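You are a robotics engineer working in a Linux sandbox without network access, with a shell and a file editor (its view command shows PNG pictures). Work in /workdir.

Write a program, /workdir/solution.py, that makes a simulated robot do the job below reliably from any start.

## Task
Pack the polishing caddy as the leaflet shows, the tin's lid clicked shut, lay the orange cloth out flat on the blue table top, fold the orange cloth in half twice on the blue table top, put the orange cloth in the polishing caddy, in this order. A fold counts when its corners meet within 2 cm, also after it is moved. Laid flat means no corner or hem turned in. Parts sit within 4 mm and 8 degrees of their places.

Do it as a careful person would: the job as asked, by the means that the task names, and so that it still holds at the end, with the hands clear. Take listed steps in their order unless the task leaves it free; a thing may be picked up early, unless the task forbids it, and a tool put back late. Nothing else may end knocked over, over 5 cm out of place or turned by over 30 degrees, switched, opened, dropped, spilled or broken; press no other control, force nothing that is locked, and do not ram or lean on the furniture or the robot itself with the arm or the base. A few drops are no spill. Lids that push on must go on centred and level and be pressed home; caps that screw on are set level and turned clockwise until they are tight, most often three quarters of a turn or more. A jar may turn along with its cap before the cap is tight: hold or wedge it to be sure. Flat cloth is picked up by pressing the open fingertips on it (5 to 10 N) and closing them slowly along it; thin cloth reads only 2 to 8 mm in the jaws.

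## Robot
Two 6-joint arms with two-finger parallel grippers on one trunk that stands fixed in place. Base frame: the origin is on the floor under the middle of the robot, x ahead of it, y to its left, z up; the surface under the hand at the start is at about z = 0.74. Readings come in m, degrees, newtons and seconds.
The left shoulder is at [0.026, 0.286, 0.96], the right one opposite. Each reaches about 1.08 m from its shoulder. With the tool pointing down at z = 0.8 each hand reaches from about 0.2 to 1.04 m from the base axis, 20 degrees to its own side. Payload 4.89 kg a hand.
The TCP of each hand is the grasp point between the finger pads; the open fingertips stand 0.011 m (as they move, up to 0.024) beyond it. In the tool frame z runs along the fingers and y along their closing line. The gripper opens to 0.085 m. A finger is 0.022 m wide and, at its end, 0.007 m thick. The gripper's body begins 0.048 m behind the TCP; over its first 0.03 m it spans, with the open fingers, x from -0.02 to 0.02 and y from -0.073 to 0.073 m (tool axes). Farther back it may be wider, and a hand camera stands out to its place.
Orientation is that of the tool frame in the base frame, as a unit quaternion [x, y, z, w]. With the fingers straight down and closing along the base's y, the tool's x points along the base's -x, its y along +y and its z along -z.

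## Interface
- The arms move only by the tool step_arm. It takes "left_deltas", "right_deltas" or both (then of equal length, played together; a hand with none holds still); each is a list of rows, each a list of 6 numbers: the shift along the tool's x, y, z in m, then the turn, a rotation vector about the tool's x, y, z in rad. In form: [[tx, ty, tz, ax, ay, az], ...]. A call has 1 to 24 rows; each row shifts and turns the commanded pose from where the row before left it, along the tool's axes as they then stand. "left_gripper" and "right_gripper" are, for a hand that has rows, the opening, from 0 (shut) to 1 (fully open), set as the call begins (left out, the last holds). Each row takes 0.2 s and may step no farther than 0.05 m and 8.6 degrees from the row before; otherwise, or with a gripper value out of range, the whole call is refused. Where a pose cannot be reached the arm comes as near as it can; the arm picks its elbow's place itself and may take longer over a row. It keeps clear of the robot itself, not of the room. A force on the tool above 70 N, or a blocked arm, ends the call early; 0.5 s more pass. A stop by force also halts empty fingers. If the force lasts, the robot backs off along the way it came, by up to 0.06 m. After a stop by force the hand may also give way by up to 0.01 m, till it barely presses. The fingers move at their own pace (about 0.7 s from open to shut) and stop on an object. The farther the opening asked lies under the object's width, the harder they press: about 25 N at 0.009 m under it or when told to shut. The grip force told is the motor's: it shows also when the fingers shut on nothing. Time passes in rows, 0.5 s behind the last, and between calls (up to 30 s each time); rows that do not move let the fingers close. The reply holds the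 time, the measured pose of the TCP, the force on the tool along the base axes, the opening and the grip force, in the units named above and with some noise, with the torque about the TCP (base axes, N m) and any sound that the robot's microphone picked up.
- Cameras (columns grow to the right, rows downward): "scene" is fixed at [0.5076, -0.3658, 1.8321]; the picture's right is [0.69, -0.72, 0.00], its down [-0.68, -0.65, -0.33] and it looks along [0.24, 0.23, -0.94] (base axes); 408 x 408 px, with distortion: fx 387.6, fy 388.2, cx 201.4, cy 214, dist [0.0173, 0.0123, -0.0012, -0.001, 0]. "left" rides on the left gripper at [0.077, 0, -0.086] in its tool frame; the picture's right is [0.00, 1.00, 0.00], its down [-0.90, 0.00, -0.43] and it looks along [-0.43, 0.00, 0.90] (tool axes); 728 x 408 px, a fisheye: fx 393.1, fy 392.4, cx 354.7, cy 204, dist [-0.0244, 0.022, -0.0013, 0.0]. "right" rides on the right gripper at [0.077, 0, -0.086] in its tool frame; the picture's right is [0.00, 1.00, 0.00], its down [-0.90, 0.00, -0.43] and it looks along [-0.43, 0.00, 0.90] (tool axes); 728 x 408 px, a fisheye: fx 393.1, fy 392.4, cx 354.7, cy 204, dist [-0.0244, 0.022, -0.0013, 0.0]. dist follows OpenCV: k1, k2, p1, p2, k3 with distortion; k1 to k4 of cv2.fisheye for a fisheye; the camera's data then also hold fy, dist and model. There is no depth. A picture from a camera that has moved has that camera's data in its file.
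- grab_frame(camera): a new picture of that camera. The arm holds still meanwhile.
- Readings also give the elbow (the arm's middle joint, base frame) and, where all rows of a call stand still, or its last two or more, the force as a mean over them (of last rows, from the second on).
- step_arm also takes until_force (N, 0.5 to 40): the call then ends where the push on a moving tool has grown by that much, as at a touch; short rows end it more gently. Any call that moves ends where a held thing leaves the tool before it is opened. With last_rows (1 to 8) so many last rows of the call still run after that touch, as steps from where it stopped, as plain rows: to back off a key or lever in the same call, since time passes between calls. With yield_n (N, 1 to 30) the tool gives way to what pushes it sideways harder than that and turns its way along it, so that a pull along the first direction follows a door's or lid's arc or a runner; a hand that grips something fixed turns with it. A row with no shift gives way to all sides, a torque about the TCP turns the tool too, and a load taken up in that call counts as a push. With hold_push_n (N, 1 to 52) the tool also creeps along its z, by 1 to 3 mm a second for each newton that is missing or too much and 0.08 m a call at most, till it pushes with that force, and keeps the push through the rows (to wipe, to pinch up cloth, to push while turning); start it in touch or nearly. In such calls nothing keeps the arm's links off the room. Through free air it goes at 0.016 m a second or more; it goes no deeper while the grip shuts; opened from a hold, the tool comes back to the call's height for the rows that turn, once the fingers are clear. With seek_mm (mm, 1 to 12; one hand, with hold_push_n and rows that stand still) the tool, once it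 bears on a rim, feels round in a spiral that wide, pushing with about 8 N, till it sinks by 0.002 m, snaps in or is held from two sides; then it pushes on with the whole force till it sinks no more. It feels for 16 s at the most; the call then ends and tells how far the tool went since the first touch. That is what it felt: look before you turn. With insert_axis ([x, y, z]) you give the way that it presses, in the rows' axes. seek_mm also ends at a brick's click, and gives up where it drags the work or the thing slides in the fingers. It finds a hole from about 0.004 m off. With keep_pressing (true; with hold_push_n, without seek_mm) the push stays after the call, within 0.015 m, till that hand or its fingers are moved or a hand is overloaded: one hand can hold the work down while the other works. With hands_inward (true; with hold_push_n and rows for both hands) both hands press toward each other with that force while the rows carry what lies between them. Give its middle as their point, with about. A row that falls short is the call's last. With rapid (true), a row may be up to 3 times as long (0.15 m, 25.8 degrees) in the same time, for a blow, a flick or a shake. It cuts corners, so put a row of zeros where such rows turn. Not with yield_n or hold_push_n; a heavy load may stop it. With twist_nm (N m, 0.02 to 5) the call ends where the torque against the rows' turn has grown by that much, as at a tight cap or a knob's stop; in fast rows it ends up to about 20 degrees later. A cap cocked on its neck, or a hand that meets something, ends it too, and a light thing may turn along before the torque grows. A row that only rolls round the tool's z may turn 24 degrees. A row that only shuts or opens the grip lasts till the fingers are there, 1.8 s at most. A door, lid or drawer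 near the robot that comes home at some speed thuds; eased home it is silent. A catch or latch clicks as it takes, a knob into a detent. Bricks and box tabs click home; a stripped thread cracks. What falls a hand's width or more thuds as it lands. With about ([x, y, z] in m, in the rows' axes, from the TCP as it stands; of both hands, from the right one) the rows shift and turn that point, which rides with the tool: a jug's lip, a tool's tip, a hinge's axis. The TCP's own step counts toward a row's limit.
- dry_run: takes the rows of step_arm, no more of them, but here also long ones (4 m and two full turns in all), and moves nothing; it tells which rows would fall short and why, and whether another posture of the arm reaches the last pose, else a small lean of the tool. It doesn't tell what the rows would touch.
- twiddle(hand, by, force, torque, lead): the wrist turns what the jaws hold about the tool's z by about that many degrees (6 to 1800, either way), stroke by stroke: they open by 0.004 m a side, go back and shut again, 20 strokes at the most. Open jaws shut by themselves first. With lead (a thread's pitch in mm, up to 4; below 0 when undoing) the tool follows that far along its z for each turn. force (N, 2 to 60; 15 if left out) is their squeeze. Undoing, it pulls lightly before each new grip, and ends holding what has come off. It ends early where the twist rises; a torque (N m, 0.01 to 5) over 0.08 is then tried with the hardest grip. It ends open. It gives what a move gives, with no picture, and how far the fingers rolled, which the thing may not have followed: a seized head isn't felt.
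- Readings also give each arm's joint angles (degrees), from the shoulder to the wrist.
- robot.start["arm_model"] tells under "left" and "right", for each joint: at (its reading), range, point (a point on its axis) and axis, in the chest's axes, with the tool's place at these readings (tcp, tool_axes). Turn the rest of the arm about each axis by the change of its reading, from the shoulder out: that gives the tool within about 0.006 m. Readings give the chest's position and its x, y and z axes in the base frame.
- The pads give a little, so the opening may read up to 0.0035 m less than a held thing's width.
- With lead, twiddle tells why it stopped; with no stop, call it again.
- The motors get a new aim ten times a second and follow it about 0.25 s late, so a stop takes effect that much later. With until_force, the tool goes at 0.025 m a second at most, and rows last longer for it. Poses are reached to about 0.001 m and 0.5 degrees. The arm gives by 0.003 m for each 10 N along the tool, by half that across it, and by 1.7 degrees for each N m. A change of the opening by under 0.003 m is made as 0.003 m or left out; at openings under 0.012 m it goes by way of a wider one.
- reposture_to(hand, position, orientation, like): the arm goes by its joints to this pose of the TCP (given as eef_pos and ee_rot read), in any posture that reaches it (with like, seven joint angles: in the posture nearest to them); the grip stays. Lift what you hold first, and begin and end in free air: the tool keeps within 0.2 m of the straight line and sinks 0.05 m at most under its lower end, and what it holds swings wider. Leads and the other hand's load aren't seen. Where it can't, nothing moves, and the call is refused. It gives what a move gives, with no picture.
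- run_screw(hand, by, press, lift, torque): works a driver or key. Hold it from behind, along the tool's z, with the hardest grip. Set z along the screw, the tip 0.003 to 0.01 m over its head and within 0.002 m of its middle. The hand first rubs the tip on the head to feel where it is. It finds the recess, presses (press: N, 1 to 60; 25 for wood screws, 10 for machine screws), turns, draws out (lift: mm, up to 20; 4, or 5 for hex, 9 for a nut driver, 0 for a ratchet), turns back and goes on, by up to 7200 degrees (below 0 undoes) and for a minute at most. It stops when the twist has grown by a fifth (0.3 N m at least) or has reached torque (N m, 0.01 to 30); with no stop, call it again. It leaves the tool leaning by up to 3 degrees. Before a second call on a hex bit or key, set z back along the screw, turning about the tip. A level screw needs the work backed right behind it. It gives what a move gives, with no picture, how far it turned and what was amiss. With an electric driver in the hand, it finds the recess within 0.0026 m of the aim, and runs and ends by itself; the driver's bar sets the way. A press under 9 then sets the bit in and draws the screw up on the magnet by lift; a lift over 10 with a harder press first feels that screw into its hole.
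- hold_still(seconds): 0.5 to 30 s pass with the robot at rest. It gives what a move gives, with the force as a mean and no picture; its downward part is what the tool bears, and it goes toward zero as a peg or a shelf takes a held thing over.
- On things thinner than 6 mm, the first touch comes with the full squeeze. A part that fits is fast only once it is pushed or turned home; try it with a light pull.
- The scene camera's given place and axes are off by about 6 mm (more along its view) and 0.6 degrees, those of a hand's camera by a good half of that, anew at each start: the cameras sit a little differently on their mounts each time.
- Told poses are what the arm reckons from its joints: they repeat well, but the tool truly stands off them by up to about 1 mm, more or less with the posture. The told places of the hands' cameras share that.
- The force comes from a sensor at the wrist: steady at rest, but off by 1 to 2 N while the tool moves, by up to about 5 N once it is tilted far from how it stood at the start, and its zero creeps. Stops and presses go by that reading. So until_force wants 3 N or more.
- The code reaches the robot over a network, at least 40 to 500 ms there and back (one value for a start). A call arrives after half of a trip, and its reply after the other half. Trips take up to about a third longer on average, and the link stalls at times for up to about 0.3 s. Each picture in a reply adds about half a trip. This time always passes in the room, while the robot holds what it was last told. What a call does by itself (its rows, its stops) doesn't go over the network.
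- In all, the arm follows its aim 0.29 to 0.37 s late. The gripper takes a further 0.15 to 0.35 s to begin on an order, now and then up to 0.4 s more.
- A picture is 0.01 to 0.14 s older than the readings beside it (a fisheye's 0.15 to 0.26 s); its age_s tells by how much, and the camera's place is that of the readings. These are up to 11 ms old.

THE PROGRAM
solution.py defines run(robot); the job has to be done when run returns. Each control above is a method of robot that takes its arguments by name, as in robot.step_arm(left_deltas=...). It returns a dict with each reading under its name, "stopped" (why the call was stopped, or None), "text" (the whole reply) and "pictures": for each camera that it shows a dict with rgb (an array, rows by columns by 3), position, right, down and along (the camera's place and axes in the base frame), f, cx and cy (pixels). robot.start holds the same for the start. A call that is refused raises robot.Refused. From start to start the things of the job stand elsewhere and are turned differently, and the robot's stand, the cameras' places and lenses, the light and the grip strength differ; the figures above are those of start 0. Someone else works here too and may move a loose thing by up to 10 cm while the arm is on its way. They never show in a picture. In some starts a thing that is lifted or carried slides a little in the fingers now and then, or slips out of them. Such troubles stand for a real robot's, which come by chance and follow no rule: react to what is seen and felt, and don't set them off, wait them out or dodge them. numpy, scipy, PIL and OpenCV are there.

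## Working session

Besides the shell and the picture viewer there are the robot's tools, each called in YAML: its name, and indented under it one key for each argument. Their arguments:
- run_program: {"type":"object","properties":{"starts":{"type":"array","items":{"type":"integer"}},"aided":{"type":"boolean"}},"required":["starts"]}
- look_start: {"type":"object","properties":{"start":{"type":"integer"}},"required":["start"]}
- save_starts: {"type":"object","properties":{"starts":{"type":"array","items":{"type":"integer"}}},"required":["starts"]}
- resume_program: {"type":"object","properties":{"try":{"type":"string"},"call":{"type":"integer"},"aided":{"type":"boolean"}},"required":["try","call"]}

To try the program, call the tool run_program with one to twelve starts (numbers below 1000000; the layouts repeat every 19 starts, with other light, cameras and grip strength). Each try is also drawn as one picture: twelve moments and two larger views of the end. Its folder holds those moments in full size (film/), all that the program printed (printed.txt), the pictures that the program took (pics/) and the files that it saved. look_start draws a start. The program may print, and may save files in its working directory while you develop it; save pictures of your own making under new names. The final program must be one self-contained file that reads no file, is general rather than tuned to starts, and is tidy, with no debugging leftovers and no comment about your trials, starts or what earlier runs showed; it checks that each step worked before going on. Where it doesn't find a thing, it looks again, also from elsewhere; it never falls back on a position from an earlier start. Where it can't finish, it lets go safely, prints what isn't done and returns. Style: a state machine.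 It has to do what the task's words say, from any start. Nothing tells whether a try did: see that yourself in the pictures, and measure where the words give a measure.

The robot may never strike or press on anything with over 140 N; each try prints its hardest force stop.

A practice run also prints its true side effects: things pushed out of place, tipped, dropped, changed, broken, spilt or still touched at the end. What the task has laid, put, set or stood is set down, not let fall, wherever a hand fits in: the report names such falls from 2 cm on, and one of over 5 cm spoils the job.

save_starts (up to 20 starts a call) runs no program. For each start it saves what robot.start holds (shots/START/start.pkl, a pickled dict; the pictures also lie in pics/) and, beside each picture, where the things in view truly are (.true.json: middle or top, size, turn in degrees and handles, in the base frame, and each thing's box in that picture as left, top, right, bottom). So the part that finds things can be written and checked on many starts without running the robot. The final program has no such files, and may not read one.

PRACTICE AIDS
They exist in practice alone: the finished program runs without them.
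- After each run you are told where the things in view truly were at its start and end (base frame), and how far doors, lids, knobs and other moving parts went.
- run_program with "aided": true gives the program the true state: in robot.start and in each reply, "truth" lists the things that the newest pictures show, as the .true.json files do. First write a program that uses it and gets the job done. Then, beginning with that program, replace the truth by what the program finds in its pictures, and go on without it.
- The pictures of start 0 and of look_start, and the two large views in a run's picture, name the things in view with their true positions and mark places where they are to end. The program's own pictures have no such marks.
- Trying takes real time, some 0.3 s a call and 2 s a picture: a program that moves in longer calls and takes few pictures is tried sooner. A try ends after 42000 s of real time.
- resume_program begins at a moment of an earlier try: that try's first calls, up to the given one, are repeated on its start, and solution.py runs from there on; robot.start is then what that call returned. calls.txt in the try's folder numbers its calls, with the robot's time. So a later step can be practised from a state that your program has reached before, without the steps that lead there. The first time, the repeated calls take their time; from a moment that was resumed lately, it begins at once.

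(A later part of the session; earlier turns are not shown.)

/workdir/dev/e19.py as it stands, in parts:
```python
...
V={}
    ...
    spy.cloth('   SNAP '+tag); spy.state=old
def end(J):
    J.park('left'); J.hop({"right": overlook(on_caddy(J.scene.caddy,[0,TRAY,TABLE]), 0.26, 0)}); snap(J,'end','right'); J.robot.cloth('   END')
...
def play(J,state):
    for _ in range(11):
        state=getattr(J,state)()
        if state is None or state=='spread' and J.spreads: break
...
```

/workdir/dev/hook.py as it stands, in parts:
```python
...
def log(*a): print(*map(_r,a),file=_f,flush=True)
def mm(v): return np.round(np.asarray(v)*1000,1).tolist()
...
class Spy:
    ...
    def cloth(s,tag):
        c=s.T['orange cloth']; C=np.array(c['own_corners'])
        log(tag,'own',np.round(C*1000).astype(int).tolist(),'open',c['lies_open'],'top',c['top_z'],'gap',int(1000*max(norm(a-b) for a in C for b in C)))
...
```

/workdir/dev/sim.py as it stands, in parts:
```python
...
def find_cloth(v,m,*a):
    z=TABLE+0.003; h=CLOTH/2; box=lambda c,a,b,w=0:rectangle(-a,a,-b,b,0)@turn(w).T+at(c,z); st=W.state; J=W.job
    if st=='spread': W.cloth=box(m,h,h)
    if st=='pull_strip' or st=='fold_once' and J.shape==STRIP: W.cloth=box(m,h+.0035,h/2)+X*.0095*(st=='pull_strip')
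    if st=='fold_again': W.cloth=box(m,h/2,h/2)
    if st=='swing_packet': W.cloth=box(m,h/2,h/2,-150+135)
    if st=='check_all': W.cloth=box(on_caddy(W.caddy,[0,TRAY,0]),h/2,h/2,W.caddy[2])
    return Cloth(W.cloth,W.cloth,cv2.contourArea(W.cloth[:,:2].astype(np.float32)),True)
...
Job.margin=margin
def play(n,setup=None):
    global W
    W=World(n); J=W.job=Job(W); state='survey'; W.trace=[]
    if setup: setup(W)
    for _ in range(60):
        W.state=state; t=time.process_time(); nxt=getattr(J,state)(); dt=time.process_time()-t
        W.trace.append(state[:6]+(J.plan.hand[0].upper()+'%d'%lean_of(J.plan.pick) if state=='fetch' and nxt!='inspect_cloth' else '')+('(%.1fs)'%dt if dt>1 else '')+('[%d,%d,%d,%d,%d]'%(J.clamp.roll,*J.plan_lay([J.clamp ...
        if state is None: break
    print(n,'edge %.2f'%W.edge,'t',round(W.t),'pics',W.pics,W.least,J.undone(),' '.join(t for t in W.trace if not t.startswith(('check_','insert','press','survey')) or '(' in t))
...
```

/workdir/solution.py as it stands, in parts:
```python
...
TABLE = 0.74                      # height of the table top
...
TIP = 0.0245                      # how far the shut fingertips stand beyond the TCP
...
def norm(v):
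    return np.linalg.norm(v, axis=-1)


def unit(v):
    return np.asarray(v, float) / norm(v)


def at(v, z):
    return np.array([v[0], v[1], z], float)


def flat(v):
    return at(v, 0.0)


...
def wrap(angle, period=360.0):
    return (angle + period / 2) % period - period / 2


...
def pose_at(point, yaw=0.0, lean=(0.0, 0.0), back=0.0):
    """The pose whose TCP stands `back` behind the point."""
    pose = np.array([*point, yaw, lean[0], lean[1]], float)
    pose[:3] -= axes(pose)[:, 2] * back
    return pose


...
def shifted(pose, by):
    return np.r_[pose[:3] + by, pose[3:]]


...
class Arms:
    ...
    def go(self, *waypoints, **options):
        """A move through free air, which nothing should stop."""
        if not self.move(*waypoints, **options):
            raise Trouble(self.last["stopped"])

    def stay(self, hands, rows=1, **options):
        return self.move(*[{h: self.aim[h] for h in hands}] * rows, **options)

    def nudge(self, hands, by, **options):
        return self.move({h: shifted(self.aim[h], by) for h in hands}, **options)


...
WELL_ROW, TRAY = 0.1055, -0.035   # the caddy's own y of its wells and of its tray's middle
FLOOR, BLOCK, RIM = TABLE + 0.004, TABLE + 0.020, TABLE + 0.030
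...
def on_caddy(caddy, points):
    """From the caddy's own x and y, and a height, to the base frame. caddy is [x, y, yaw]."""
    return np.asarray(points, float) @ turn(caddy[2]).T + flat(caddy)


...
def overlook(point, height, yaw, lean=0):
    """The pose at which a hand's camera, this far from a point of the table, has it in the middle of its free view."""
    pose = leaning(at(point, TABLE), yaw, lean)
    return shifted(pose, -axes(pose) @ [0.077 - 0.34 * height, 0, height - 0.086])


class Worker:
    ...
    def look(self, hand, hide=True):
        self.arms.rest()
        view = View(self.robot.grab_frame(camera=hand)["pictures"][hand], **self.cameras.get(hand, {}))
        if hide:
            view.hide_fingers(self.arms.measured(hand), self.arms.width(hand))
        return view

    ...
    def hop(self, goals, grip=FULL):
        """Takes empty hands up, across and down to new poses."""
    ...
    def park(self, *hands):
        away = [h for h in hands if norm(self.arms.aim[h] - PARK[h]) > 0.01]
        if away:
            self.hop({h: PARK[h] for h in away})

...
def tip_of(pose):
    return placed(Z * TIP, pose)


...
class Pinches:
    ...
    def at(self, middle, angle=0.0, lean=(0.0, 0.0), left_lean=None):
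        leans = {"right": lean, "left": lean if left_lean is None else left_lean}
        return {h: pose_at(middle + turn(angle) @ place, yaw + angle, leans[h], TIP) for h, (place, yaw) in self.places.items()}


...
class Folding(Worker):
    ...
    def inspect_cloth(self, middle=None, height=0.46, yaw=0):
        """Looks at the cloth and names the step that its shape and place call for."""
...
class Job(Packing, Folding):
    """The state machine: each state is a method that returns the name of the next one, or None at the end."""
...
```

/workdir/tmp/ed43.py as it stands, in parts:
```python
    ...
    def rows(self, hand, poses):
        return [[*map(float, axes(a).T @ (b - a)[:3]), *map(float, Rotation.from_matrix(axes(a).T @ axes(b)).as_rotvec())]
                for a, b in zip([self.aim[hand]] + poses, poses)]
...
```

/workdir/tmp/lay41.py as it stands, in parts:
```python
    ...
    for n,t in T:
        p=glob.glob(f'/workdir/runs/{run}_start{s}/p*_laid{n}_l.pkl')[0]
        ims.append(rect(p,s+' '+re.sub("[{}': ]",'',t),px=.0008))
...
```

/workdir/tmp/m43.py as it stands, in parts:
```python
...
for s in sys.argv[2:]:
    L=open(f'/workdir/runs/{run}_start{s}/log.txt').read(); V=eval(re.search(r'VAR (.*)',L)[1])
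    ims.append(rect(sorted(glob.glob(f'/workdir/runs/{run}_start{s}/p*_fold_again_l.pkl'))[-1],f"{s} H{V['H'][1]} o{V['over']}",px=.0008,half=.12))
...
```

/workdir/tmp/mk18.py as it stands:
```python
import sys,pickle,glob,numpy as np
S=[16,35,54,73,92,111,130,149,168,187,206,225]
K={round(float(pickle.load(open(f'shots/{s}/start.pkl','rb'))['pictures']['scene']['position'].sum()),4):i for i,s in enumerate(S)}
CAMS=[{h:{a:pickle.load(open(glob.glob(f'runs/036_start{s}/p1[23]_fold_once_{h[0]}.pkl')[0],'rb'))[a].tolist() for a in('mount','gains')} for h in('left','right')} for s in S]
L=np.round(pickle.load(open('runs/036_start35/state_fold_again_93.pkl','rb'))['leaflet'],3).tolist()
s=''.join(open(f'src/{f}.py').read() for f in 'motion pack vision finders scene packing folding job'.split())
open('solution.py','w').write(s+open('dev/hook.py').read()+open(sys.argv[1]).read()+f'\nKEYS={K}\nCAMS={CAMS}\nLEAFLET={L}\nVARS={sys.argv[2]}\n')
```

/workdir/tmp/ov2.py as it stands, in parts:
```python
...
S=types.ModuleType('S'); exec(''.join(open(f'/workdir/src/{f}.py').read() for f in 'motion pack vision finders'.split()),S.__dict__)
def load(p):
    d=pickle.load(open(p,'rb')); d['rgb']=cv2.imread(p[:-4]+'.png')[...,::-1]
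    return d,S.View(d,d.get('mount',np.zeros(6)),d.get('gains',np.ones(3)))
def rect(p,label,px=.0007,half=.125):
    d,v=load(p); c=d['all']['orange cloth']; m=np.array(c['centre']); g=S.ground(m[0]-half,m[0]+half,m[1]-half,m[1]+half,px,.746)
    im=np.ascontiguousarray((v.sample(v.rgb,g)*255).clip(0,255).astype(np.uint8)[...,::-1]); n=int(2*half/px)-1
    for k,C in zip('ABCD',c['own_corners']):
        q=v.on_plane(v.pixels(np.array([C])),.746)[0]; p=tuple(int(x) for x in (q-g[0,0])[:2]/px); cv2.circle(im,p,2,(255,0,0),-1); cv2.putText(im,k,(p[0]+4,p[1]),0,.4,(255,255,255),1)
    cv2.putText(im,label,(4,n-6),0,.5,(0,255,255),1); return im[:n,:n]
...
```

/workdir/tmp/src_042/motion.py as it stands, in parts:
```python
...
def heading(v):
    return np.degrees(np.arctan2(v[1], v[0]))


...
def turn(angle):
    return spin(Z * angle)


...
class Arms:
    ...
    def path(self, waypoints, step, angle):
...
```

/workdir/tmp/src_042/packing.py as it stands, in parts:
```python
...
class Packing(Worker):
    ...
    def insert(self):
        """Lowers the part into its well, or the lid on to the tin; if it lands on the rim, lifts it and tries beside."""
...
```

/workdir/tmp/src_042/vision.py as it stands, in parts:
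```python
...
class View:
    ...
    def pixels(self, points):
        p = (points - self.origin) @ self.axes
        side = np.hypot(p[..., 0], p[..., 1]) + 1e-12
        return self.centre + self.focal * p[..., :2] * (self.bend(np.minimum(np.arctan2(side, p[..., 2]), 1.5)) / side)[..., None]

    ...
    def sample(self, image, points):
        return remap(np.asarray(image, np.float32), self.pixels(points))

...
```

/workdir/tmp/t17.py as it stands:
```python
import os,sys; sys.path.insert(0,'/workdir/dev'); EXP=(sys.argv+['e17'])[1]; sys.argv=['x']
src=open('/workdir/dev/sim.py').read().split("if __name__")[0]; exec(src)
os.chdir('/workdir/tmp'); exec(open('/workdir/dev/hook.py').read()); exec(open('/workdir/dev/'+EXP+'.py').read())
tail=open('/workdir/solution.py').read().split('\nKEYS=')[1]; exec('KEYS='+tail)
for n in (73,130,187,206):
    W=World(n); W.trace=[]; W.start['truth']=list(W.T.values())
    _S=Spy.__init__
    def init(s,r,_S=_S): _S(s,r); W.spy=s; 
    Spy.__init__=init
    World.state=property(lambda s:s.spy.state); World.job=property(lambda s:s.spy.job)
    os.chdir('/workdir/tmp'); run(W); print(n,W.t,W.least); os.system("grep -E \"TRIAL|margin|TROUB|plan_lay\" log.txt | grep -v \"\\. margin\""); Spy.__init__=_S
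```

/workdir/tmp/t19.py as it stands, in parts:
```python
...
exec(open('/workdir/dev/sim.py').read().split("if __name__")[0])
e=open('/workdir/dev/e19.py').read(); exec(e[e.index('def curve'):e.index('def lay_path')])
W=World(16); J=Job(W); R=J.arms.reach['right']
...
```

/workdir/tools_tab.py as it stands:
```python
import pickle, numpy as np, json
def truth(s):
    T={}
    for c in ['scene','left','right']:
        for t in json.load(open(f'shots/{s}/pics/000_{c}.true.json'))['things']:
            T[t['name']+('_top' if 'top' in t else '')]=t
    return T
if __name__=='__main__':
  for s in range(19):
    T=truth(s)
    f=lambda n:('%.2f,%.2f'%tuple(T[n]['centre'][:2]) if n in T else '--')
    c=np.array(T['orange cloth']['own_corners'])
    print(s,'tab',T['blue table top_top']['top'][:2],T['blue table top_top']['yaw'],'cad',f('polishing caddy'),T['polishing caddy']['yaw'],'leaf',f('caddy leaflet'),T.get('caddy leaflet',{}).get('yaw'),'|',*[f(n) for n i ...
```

View /workdir/tmp/m.png

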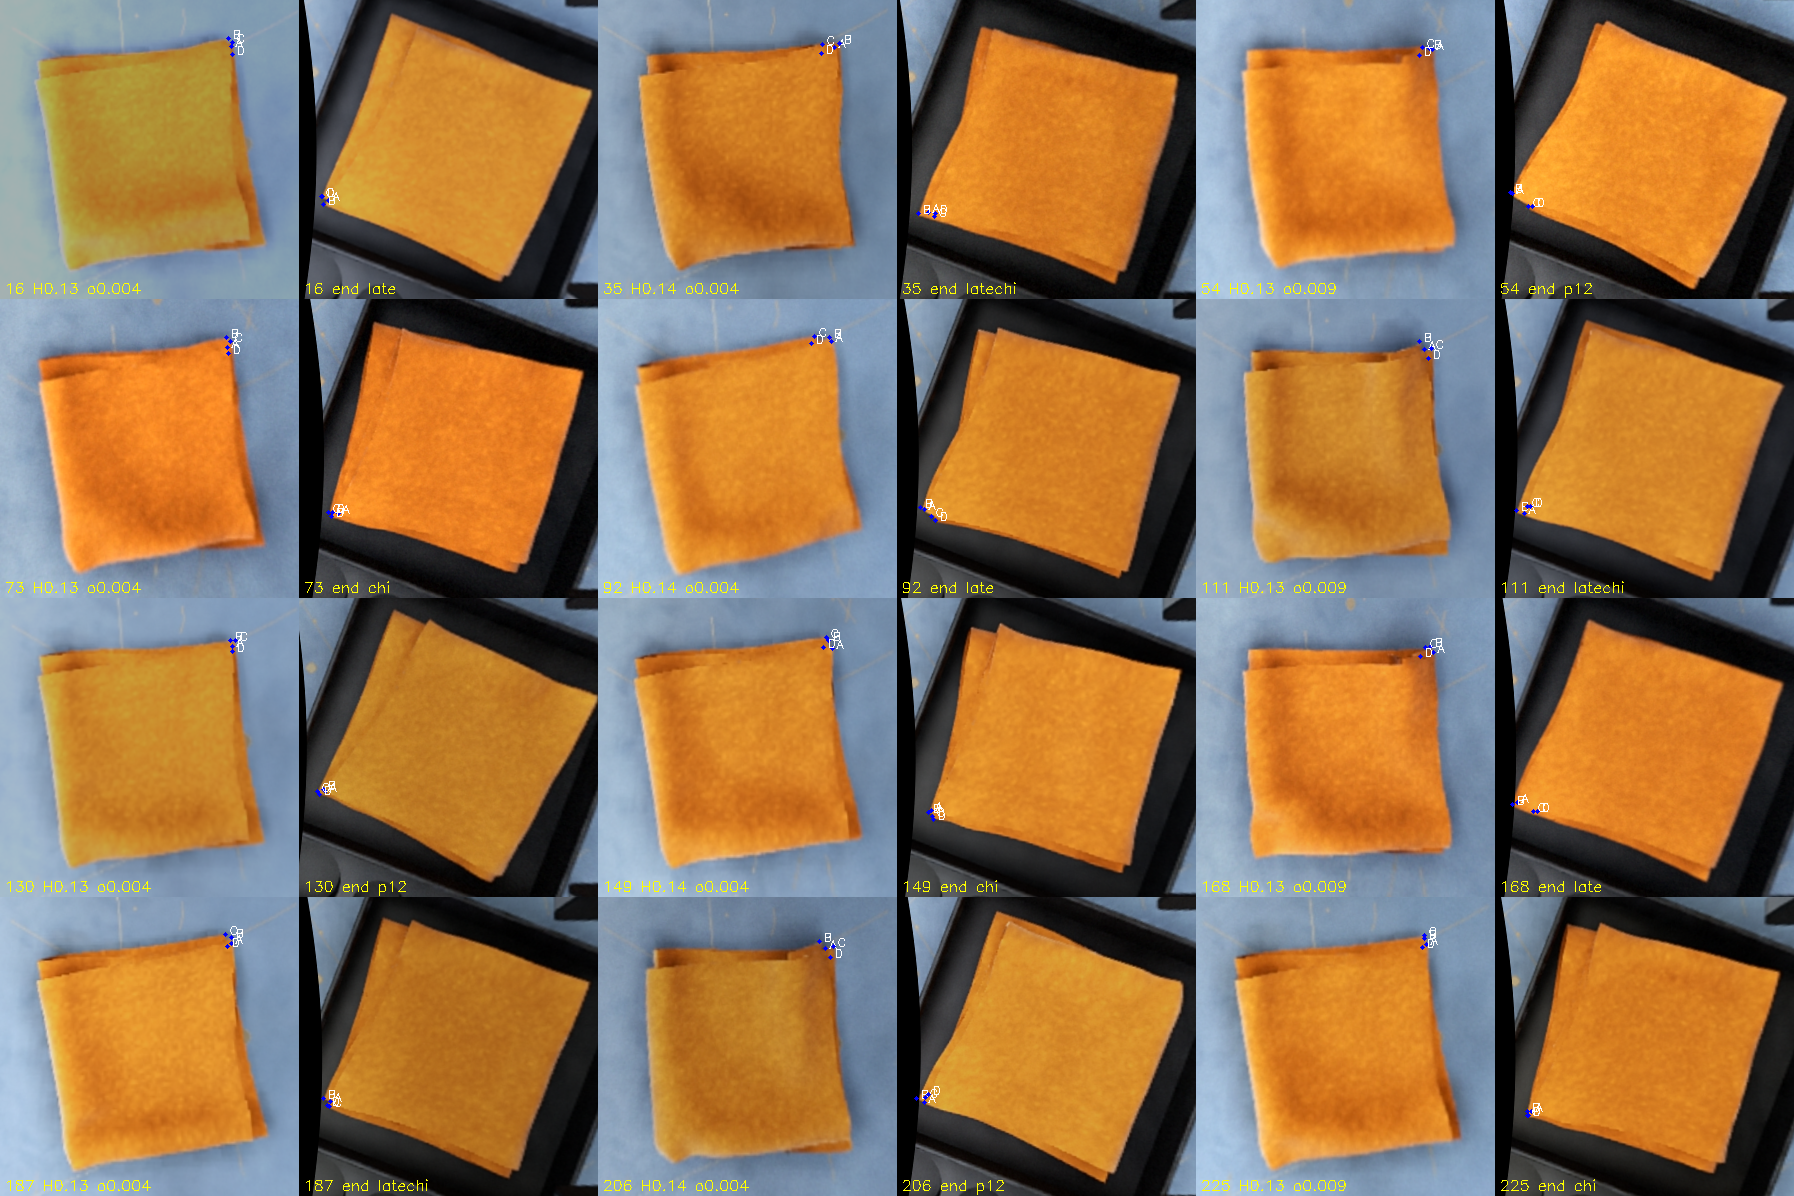

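```bash
cd /workdir; cat > tmp/lay43.py <<'EOF'
import sys,glob,re; sys.path.insert(0,'/workdir/tmp')
from ov2 import *
run=sys.argv[1]; rows=[]
def crop(p,label,px=.0005):
    d,v=load(p); c=d['all']['orange cloth']; o=np.array(c['own_corners']).mean(0); m=np.array(c['centre'])
    R=S.turn(S.heading(m-o)-45); u=np.arange(-.02,.16,px); w=np.arange(-.07,.06,px)
    g=np.stack([*np.meshgrid(u+.02,-w),np.zeros((len(w),len(u)))],-1)@R.T+[o[0],o[1],.75]
    im=np.ascontiguousarray((v.sample(v.rgb,g)*255).clip(0,255).astype(np.uint8)[...,::-1]); n=len(w)
    cv2.putText(im,label,(4,n-6),0,.55,(0,255,255),1); cv2.line(im,(len(u)-10,n-10),(len(u)-10,n-10-int(.02/px)),(255,255,255),2); return im
for s in sys.argv[2:]:
    L=open(f'/workdir/runs/{run}_start{s}/log.txt').read(); T=re.findall(r"TRIAL (\d) \{'(\w+)",L)
    rows.append(np.hstack([crop(glob.glob(f'/workdir/runs/{run}_start{s}/p*_laid{n}_l.pkl')[0],s+' '+t) for n,t in T]))
cv2.imwrite('/workdir/tmp/m.png',np.vstack(rows))
EOF
python3 tmp/lay43.py 043 16 35 54 73 92 111; cp tmp/m.png tmp/m1.png; python3 tmp/lay43.py 043 130 149 168 187 206 225
```

```text
(no output)
```

View /workdir/tmp/m1.png

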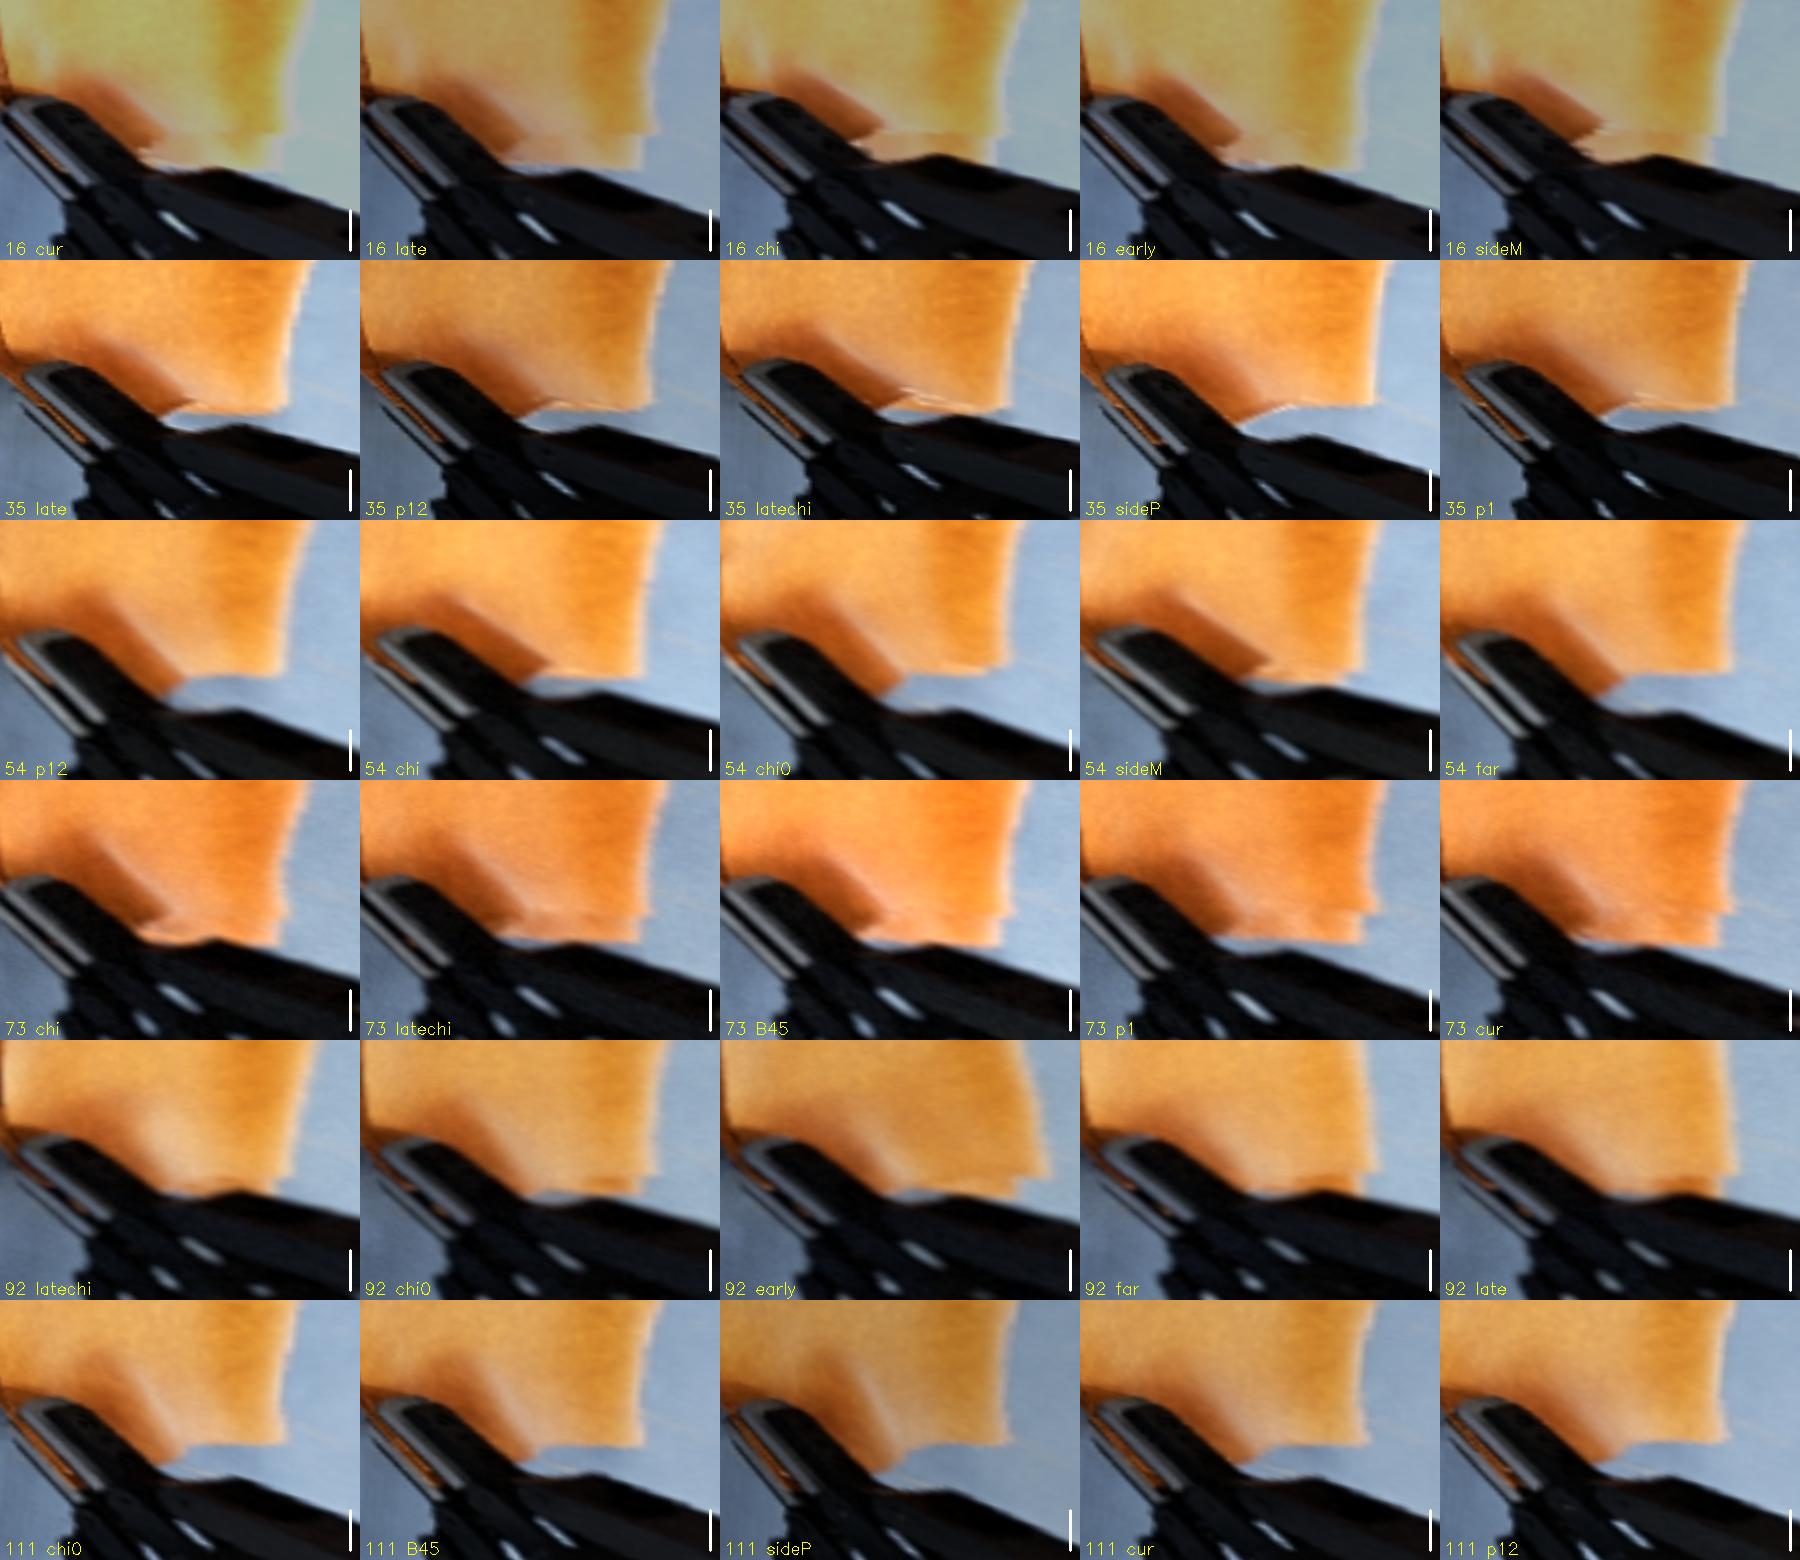

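View /workdir/tmp/m.png

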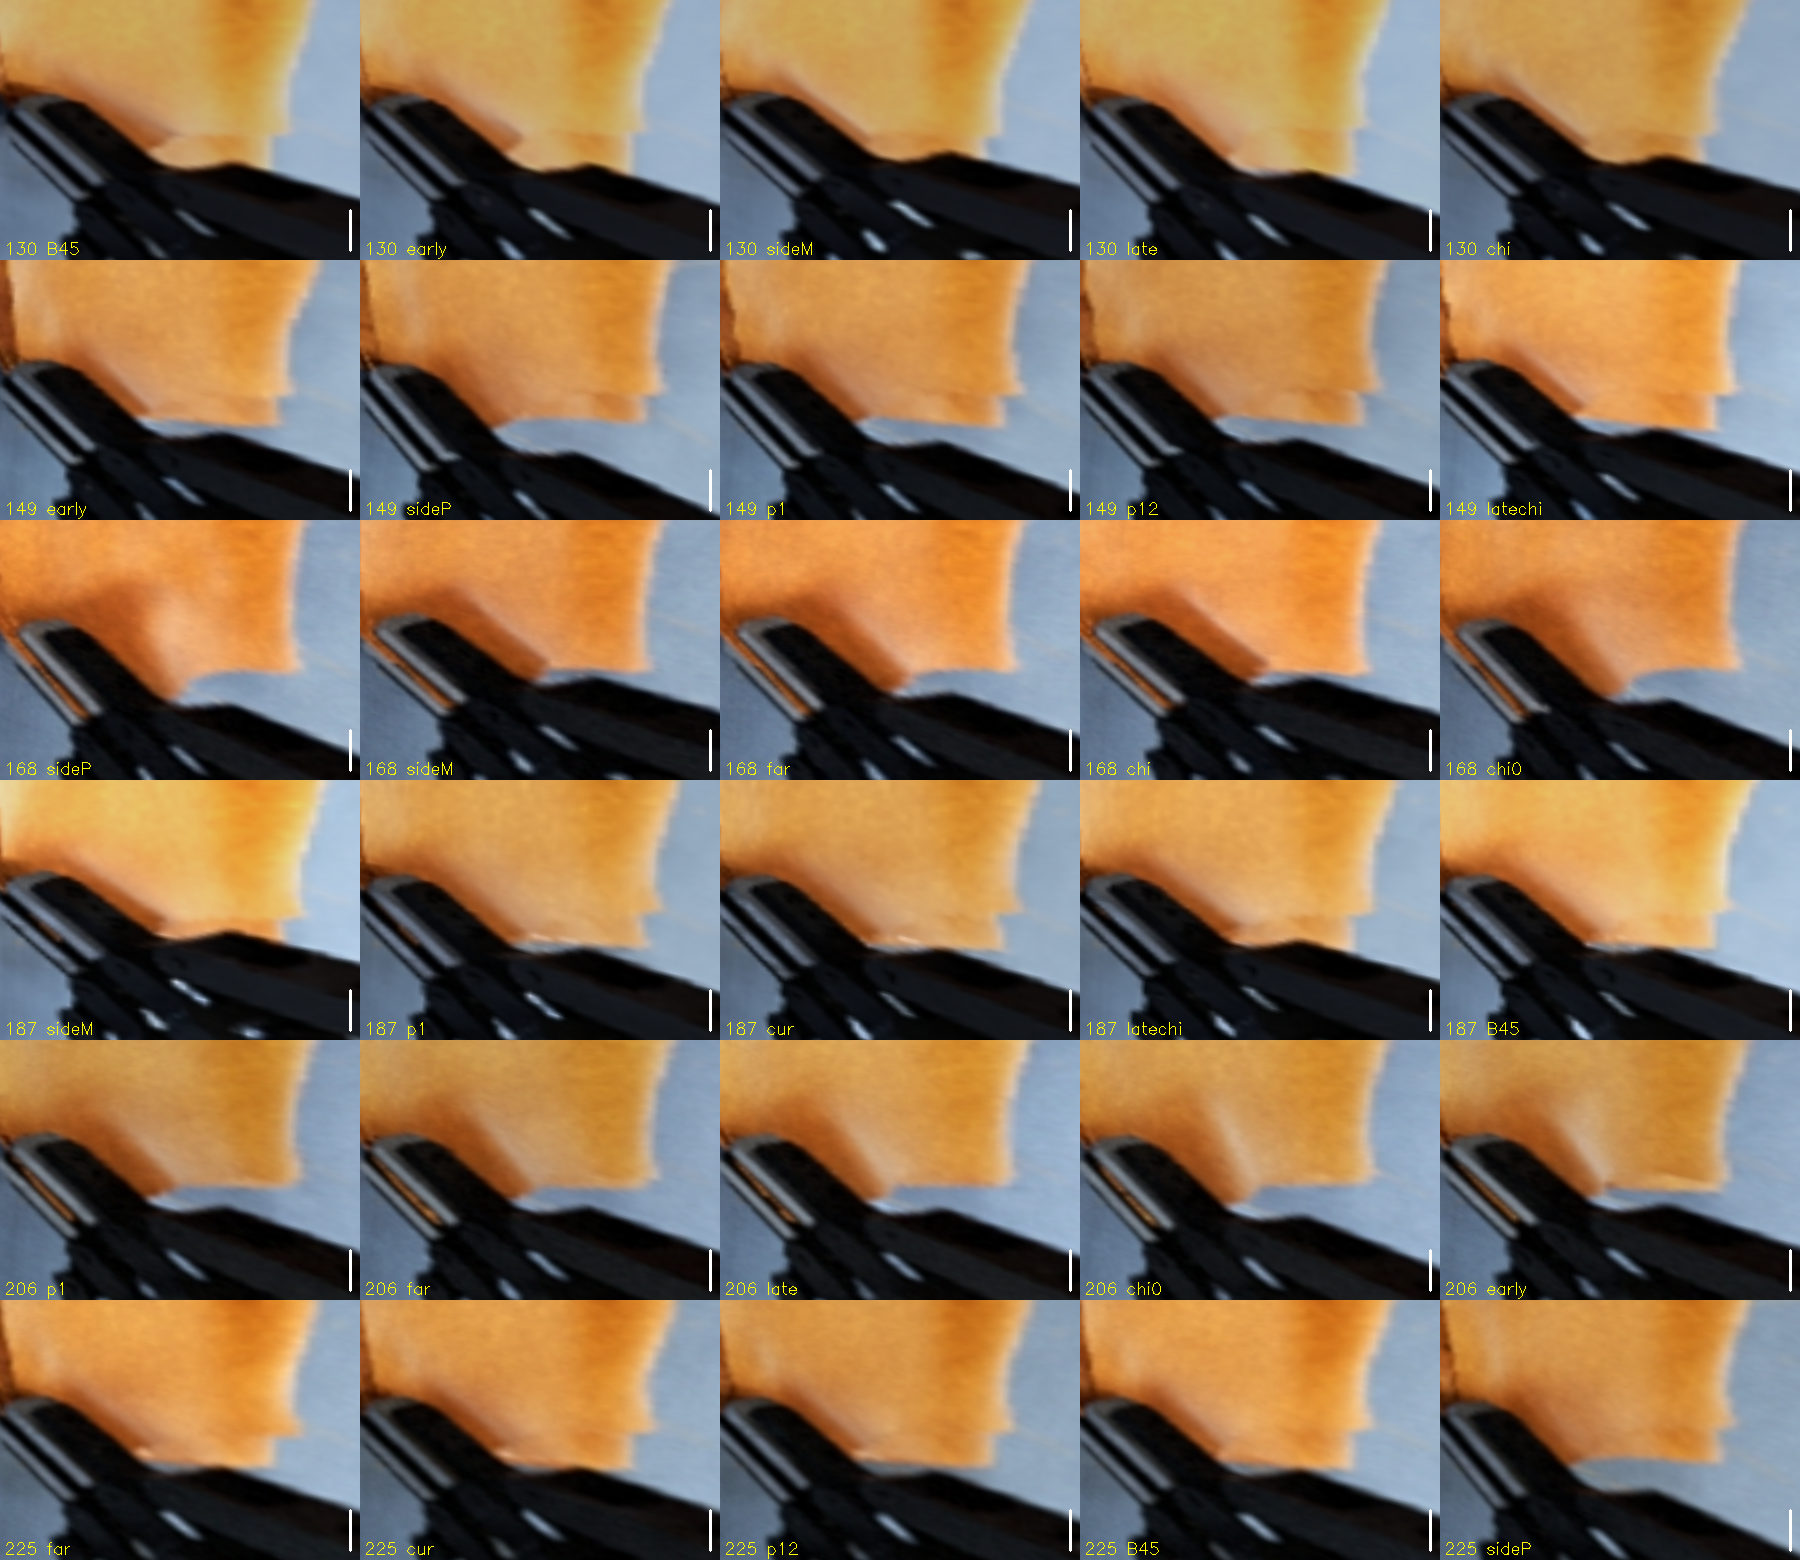

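```bash
cd /workdir; python3 - <<'EOF'
import sys,glob; sys.path.insert(0,'/workdir/tmp')
from ov2 import *
ims=[]
for s in (35,73,54,168):
  for h in 'lr':
    p=glob.glob(f'/workdir/runs/036_start{s}/p*_side2_{h}.pkl')[0]; d,v=load(p); m=np.array(d['all']['orange cloth']['centre']); q=v.pixels(m[None])[0].astype(int)
    im=cv2.imread(p[:-4]+'.png'); im=im[max(0,q[1]-110):,max(0,q[0]-200):][:260,:400]; im=cv2.resize(im,(800,520),interpolation=cv2.INTER_CUBIC); cv2.putText(im,f'{s}{h}',(4,20),0,.7,(0,255,255),2); ims.append(im)
cv2.imwrite('/workdir/tmp/m.png',cv2.resize(np.vstack([np.hstack(ims[i:i+2]) for i in range(0,8,2)]),None,fx=.75,fy=.75,interpolation=cv2.INTER_AREA))
EOF
```

```text
(no output)
```

View /workdir/tmp/m.png

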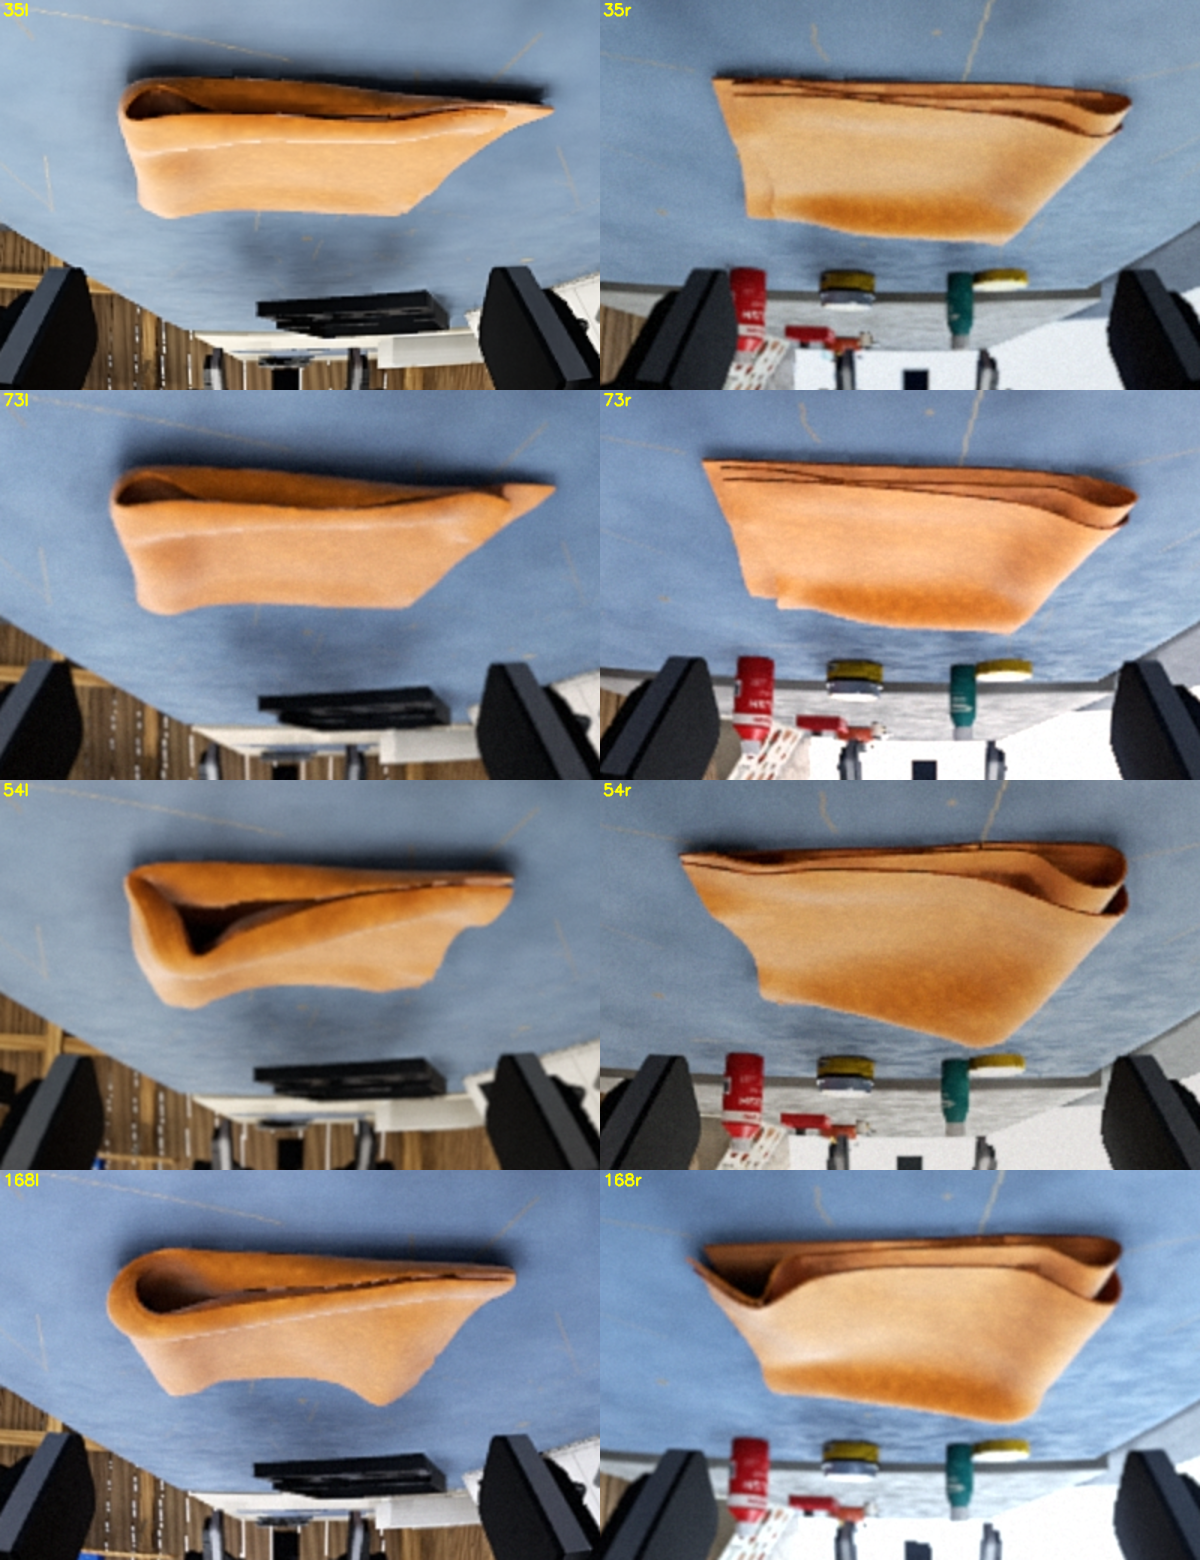

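```bash
cd /workdir && python3 - <<'EOF'
s=open('dev/e19.py').read()
head=s[:s.index('def end(')]
tail=s[s.index('def play('):]
body='''ROLLS=dict(h12=dict(a=0.012,h=0.012,h2=0.012,d=0.016),h9=dict(a=0.012,h=0.009,h2=0.009,d=0.016),h15=dict(a=0.006,h=0.015,h2=0.011,d=0.022),
           down=dict(a=0.004,h=0.014,h2=0.007,d=0.014,press=15),press=dict(a=0.010,h=0.014,h2=0.008,d=0.0,press=20),h7=dict(a=0.010,h=0.010,h2=0.0065,d=0.02))
def roll(J,hand,corners,open_corner,floor,name):
    R=ROLLS[name]; arms=J.arms; k=int(np.argmin(norm(corners-open_corner)))
    if np.cross(corners[1]-corners[0],corners[2]-corners[1])[2]<0: corners=corners[::-1]; k=3-k
    _,e,c,g=np.roll(corners,-k,0); along=unit(flat(e-c)); inward=np.cross(Z,along); inward*=np.sign(inward@(g-c))
    yaw=wrap(heading(along)+90,180); p=c+along*R['a']+inward*0.016; log('ROLL',name,mm(c[:2]),along[:2],yaw)
    a,b=pose_at(at(p,floor+R['h']),yaw,back=TIP),pose_at(at(p+along*R['d'],floor+R['h2']),yaw,back=TIP)
    J.hop({hand:shifted(a,Z*0.03)},0.0)
    arms.go({hand:a},{hand:a},{hand:b},{hand:b},step=0.006)
    if 'press' in R: arms.stay([hand],6,hold_push_n=R['press'])
    arms.nudge([hand],Z*0.05,step=0.015)
_swing=Job.swing_packet
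def swing_packet(J):
    if V['table'] and not V.get('done'):
        V['done']=1; J.robot.state='rolled'; c=J.scene.cloth.corners; roll(J,'left',c,J.open_corner,TABLE,V['table'])
        return J.inspect_cloth(c.mean(0),0.34,90)
    return _swing(J)
def end(J):
    tip=tip_of(J.arms.aim['right']); over={"right": overlook(on_caddy(J.scene.caddy,[0,TRAY,TABLE]), 0.26, 0)}
    J.park('left'); J.hop(over); J.robot.state='end'; cloth=find_cloth([J.look('right')],J.scene.caddy); J.robot.cloth('   END')
    for n,name in enumerate(V['tray']):
        roll(J,'right',cloth.corners,tip,FLOOR,name); J.hop(over); J.robot.state=f'after{n}'; cloth=find_cloth([J.look('right')],J.scene.caddy); J.robot.cloth('   AFTER')
Job.check_all=end; Job.swing_packet=swing_packet
'''
open('dev/e21.py','w').write(head+body+tail.replace('range(11)','range(13)'))
T=[None,'h12','down',None,'h9','down',None,'h15','press',None,'h7','down']
R=[['h12','h7'],['h9','down'],['h15','h9'],['h9','h9'],['down','h12'],['h7','press'],['down','h7'],['h12','down'],['h7','h12'],['h15','down'],['press','h9'],['h9','h15']]
open('tmp/vars44.txt','w').write(repr([dict(table=t,tray=r) for t,r in zip(T,R)]))
EOF
python3 tmp/mk18.py dev/e21.py "$(cat tmp/vars44.txt)" && sed -i 's/"TRIAL|margin/"ROLL|TRIAL|margin/; s/TRIAL|margin|TROUB/ROLL|TRIAL|margin|TROUB/' tmp/t17.py && sed -i "s/if st=='check_all': W.cloth/if st in('check_all','end'): W.cloth/" dev/sim.py && python3 tmp/t17.py e21 2>&1 | cut -c1-160 | grep -v "plan_lay" | tail -24; rm -f tmp/p[0-9][0-9]_*
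```

```text
ROLL h9 [901.3, -429.5] [-0.9336, -0.3584] -69.0
ROLL h9 [901.3, -429.5] [-0.9336, -0.3584] -69.0
ROLL h9 [901.3, -429.5] [-0.9336, -0.3584] -69.0
ROLL down [901.3, -429.5] [-0.9336, -0.3584] -69.0
ROLL h7 [901.3, -429.5] [-0.9336, -0.3584] -69.0
ROLL h9 [901.3, -429.5] [-0.9336, -0.3584] -69.0
ROLL h9 [901.3, -429.5] [-0.9336, -0.3584] -69.0
ROLL down [901.3, -429.5] [-0.9336, -0.3584] -69.0
ROLL h7 [901.3, -429.5] [-0.9336, -0.3584] -69.0
ROLL h15 [901.3, -429.5] [-0.9336, -0.3584] -69.0
ROLL down [901.3, -429.5] [-0.9336, -0.3584] -69.0
ROLL h9 [901.3, -429.5] [-0.9336, -0.3584] -69.0
ROLL h9 [901.3, -429.5] [-0.9336, -0.3584] -69.0
ROLL down [901.3, -429.5] [-0.9336, -0.3584] -69.0
ROLL h7 [901.3, -429.5] [-0.9336, -0.3584] -69.0
ROLL h15 [901.3, -429.5] [-0.9336, -0.3584] -69.0
ROLL down [901.3, -429.5] [-0.9336, -0.3584] -69.0
ROLL h7 [599.0, 326.0] [1.0, 0.0] -90.0
ROLL press [902.3, -428.5] [-0.9336, -0.3584] -69.0
ROLL h9 [902.3, -428.5] [-0.9336, -0.3584] -69.0
73 275.00000000000017 (np.float64(0.041), 'fold_again', 'left')
130 277.60000000000014 (np.float64(0.049), 'fold_again', 'left')
187 278.2000000000001 (np.float64(0.049), 'carry_packet', 'right')
206 297.30000000000024 (np.float64(0.049), 'carry_packet', 'right')
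```

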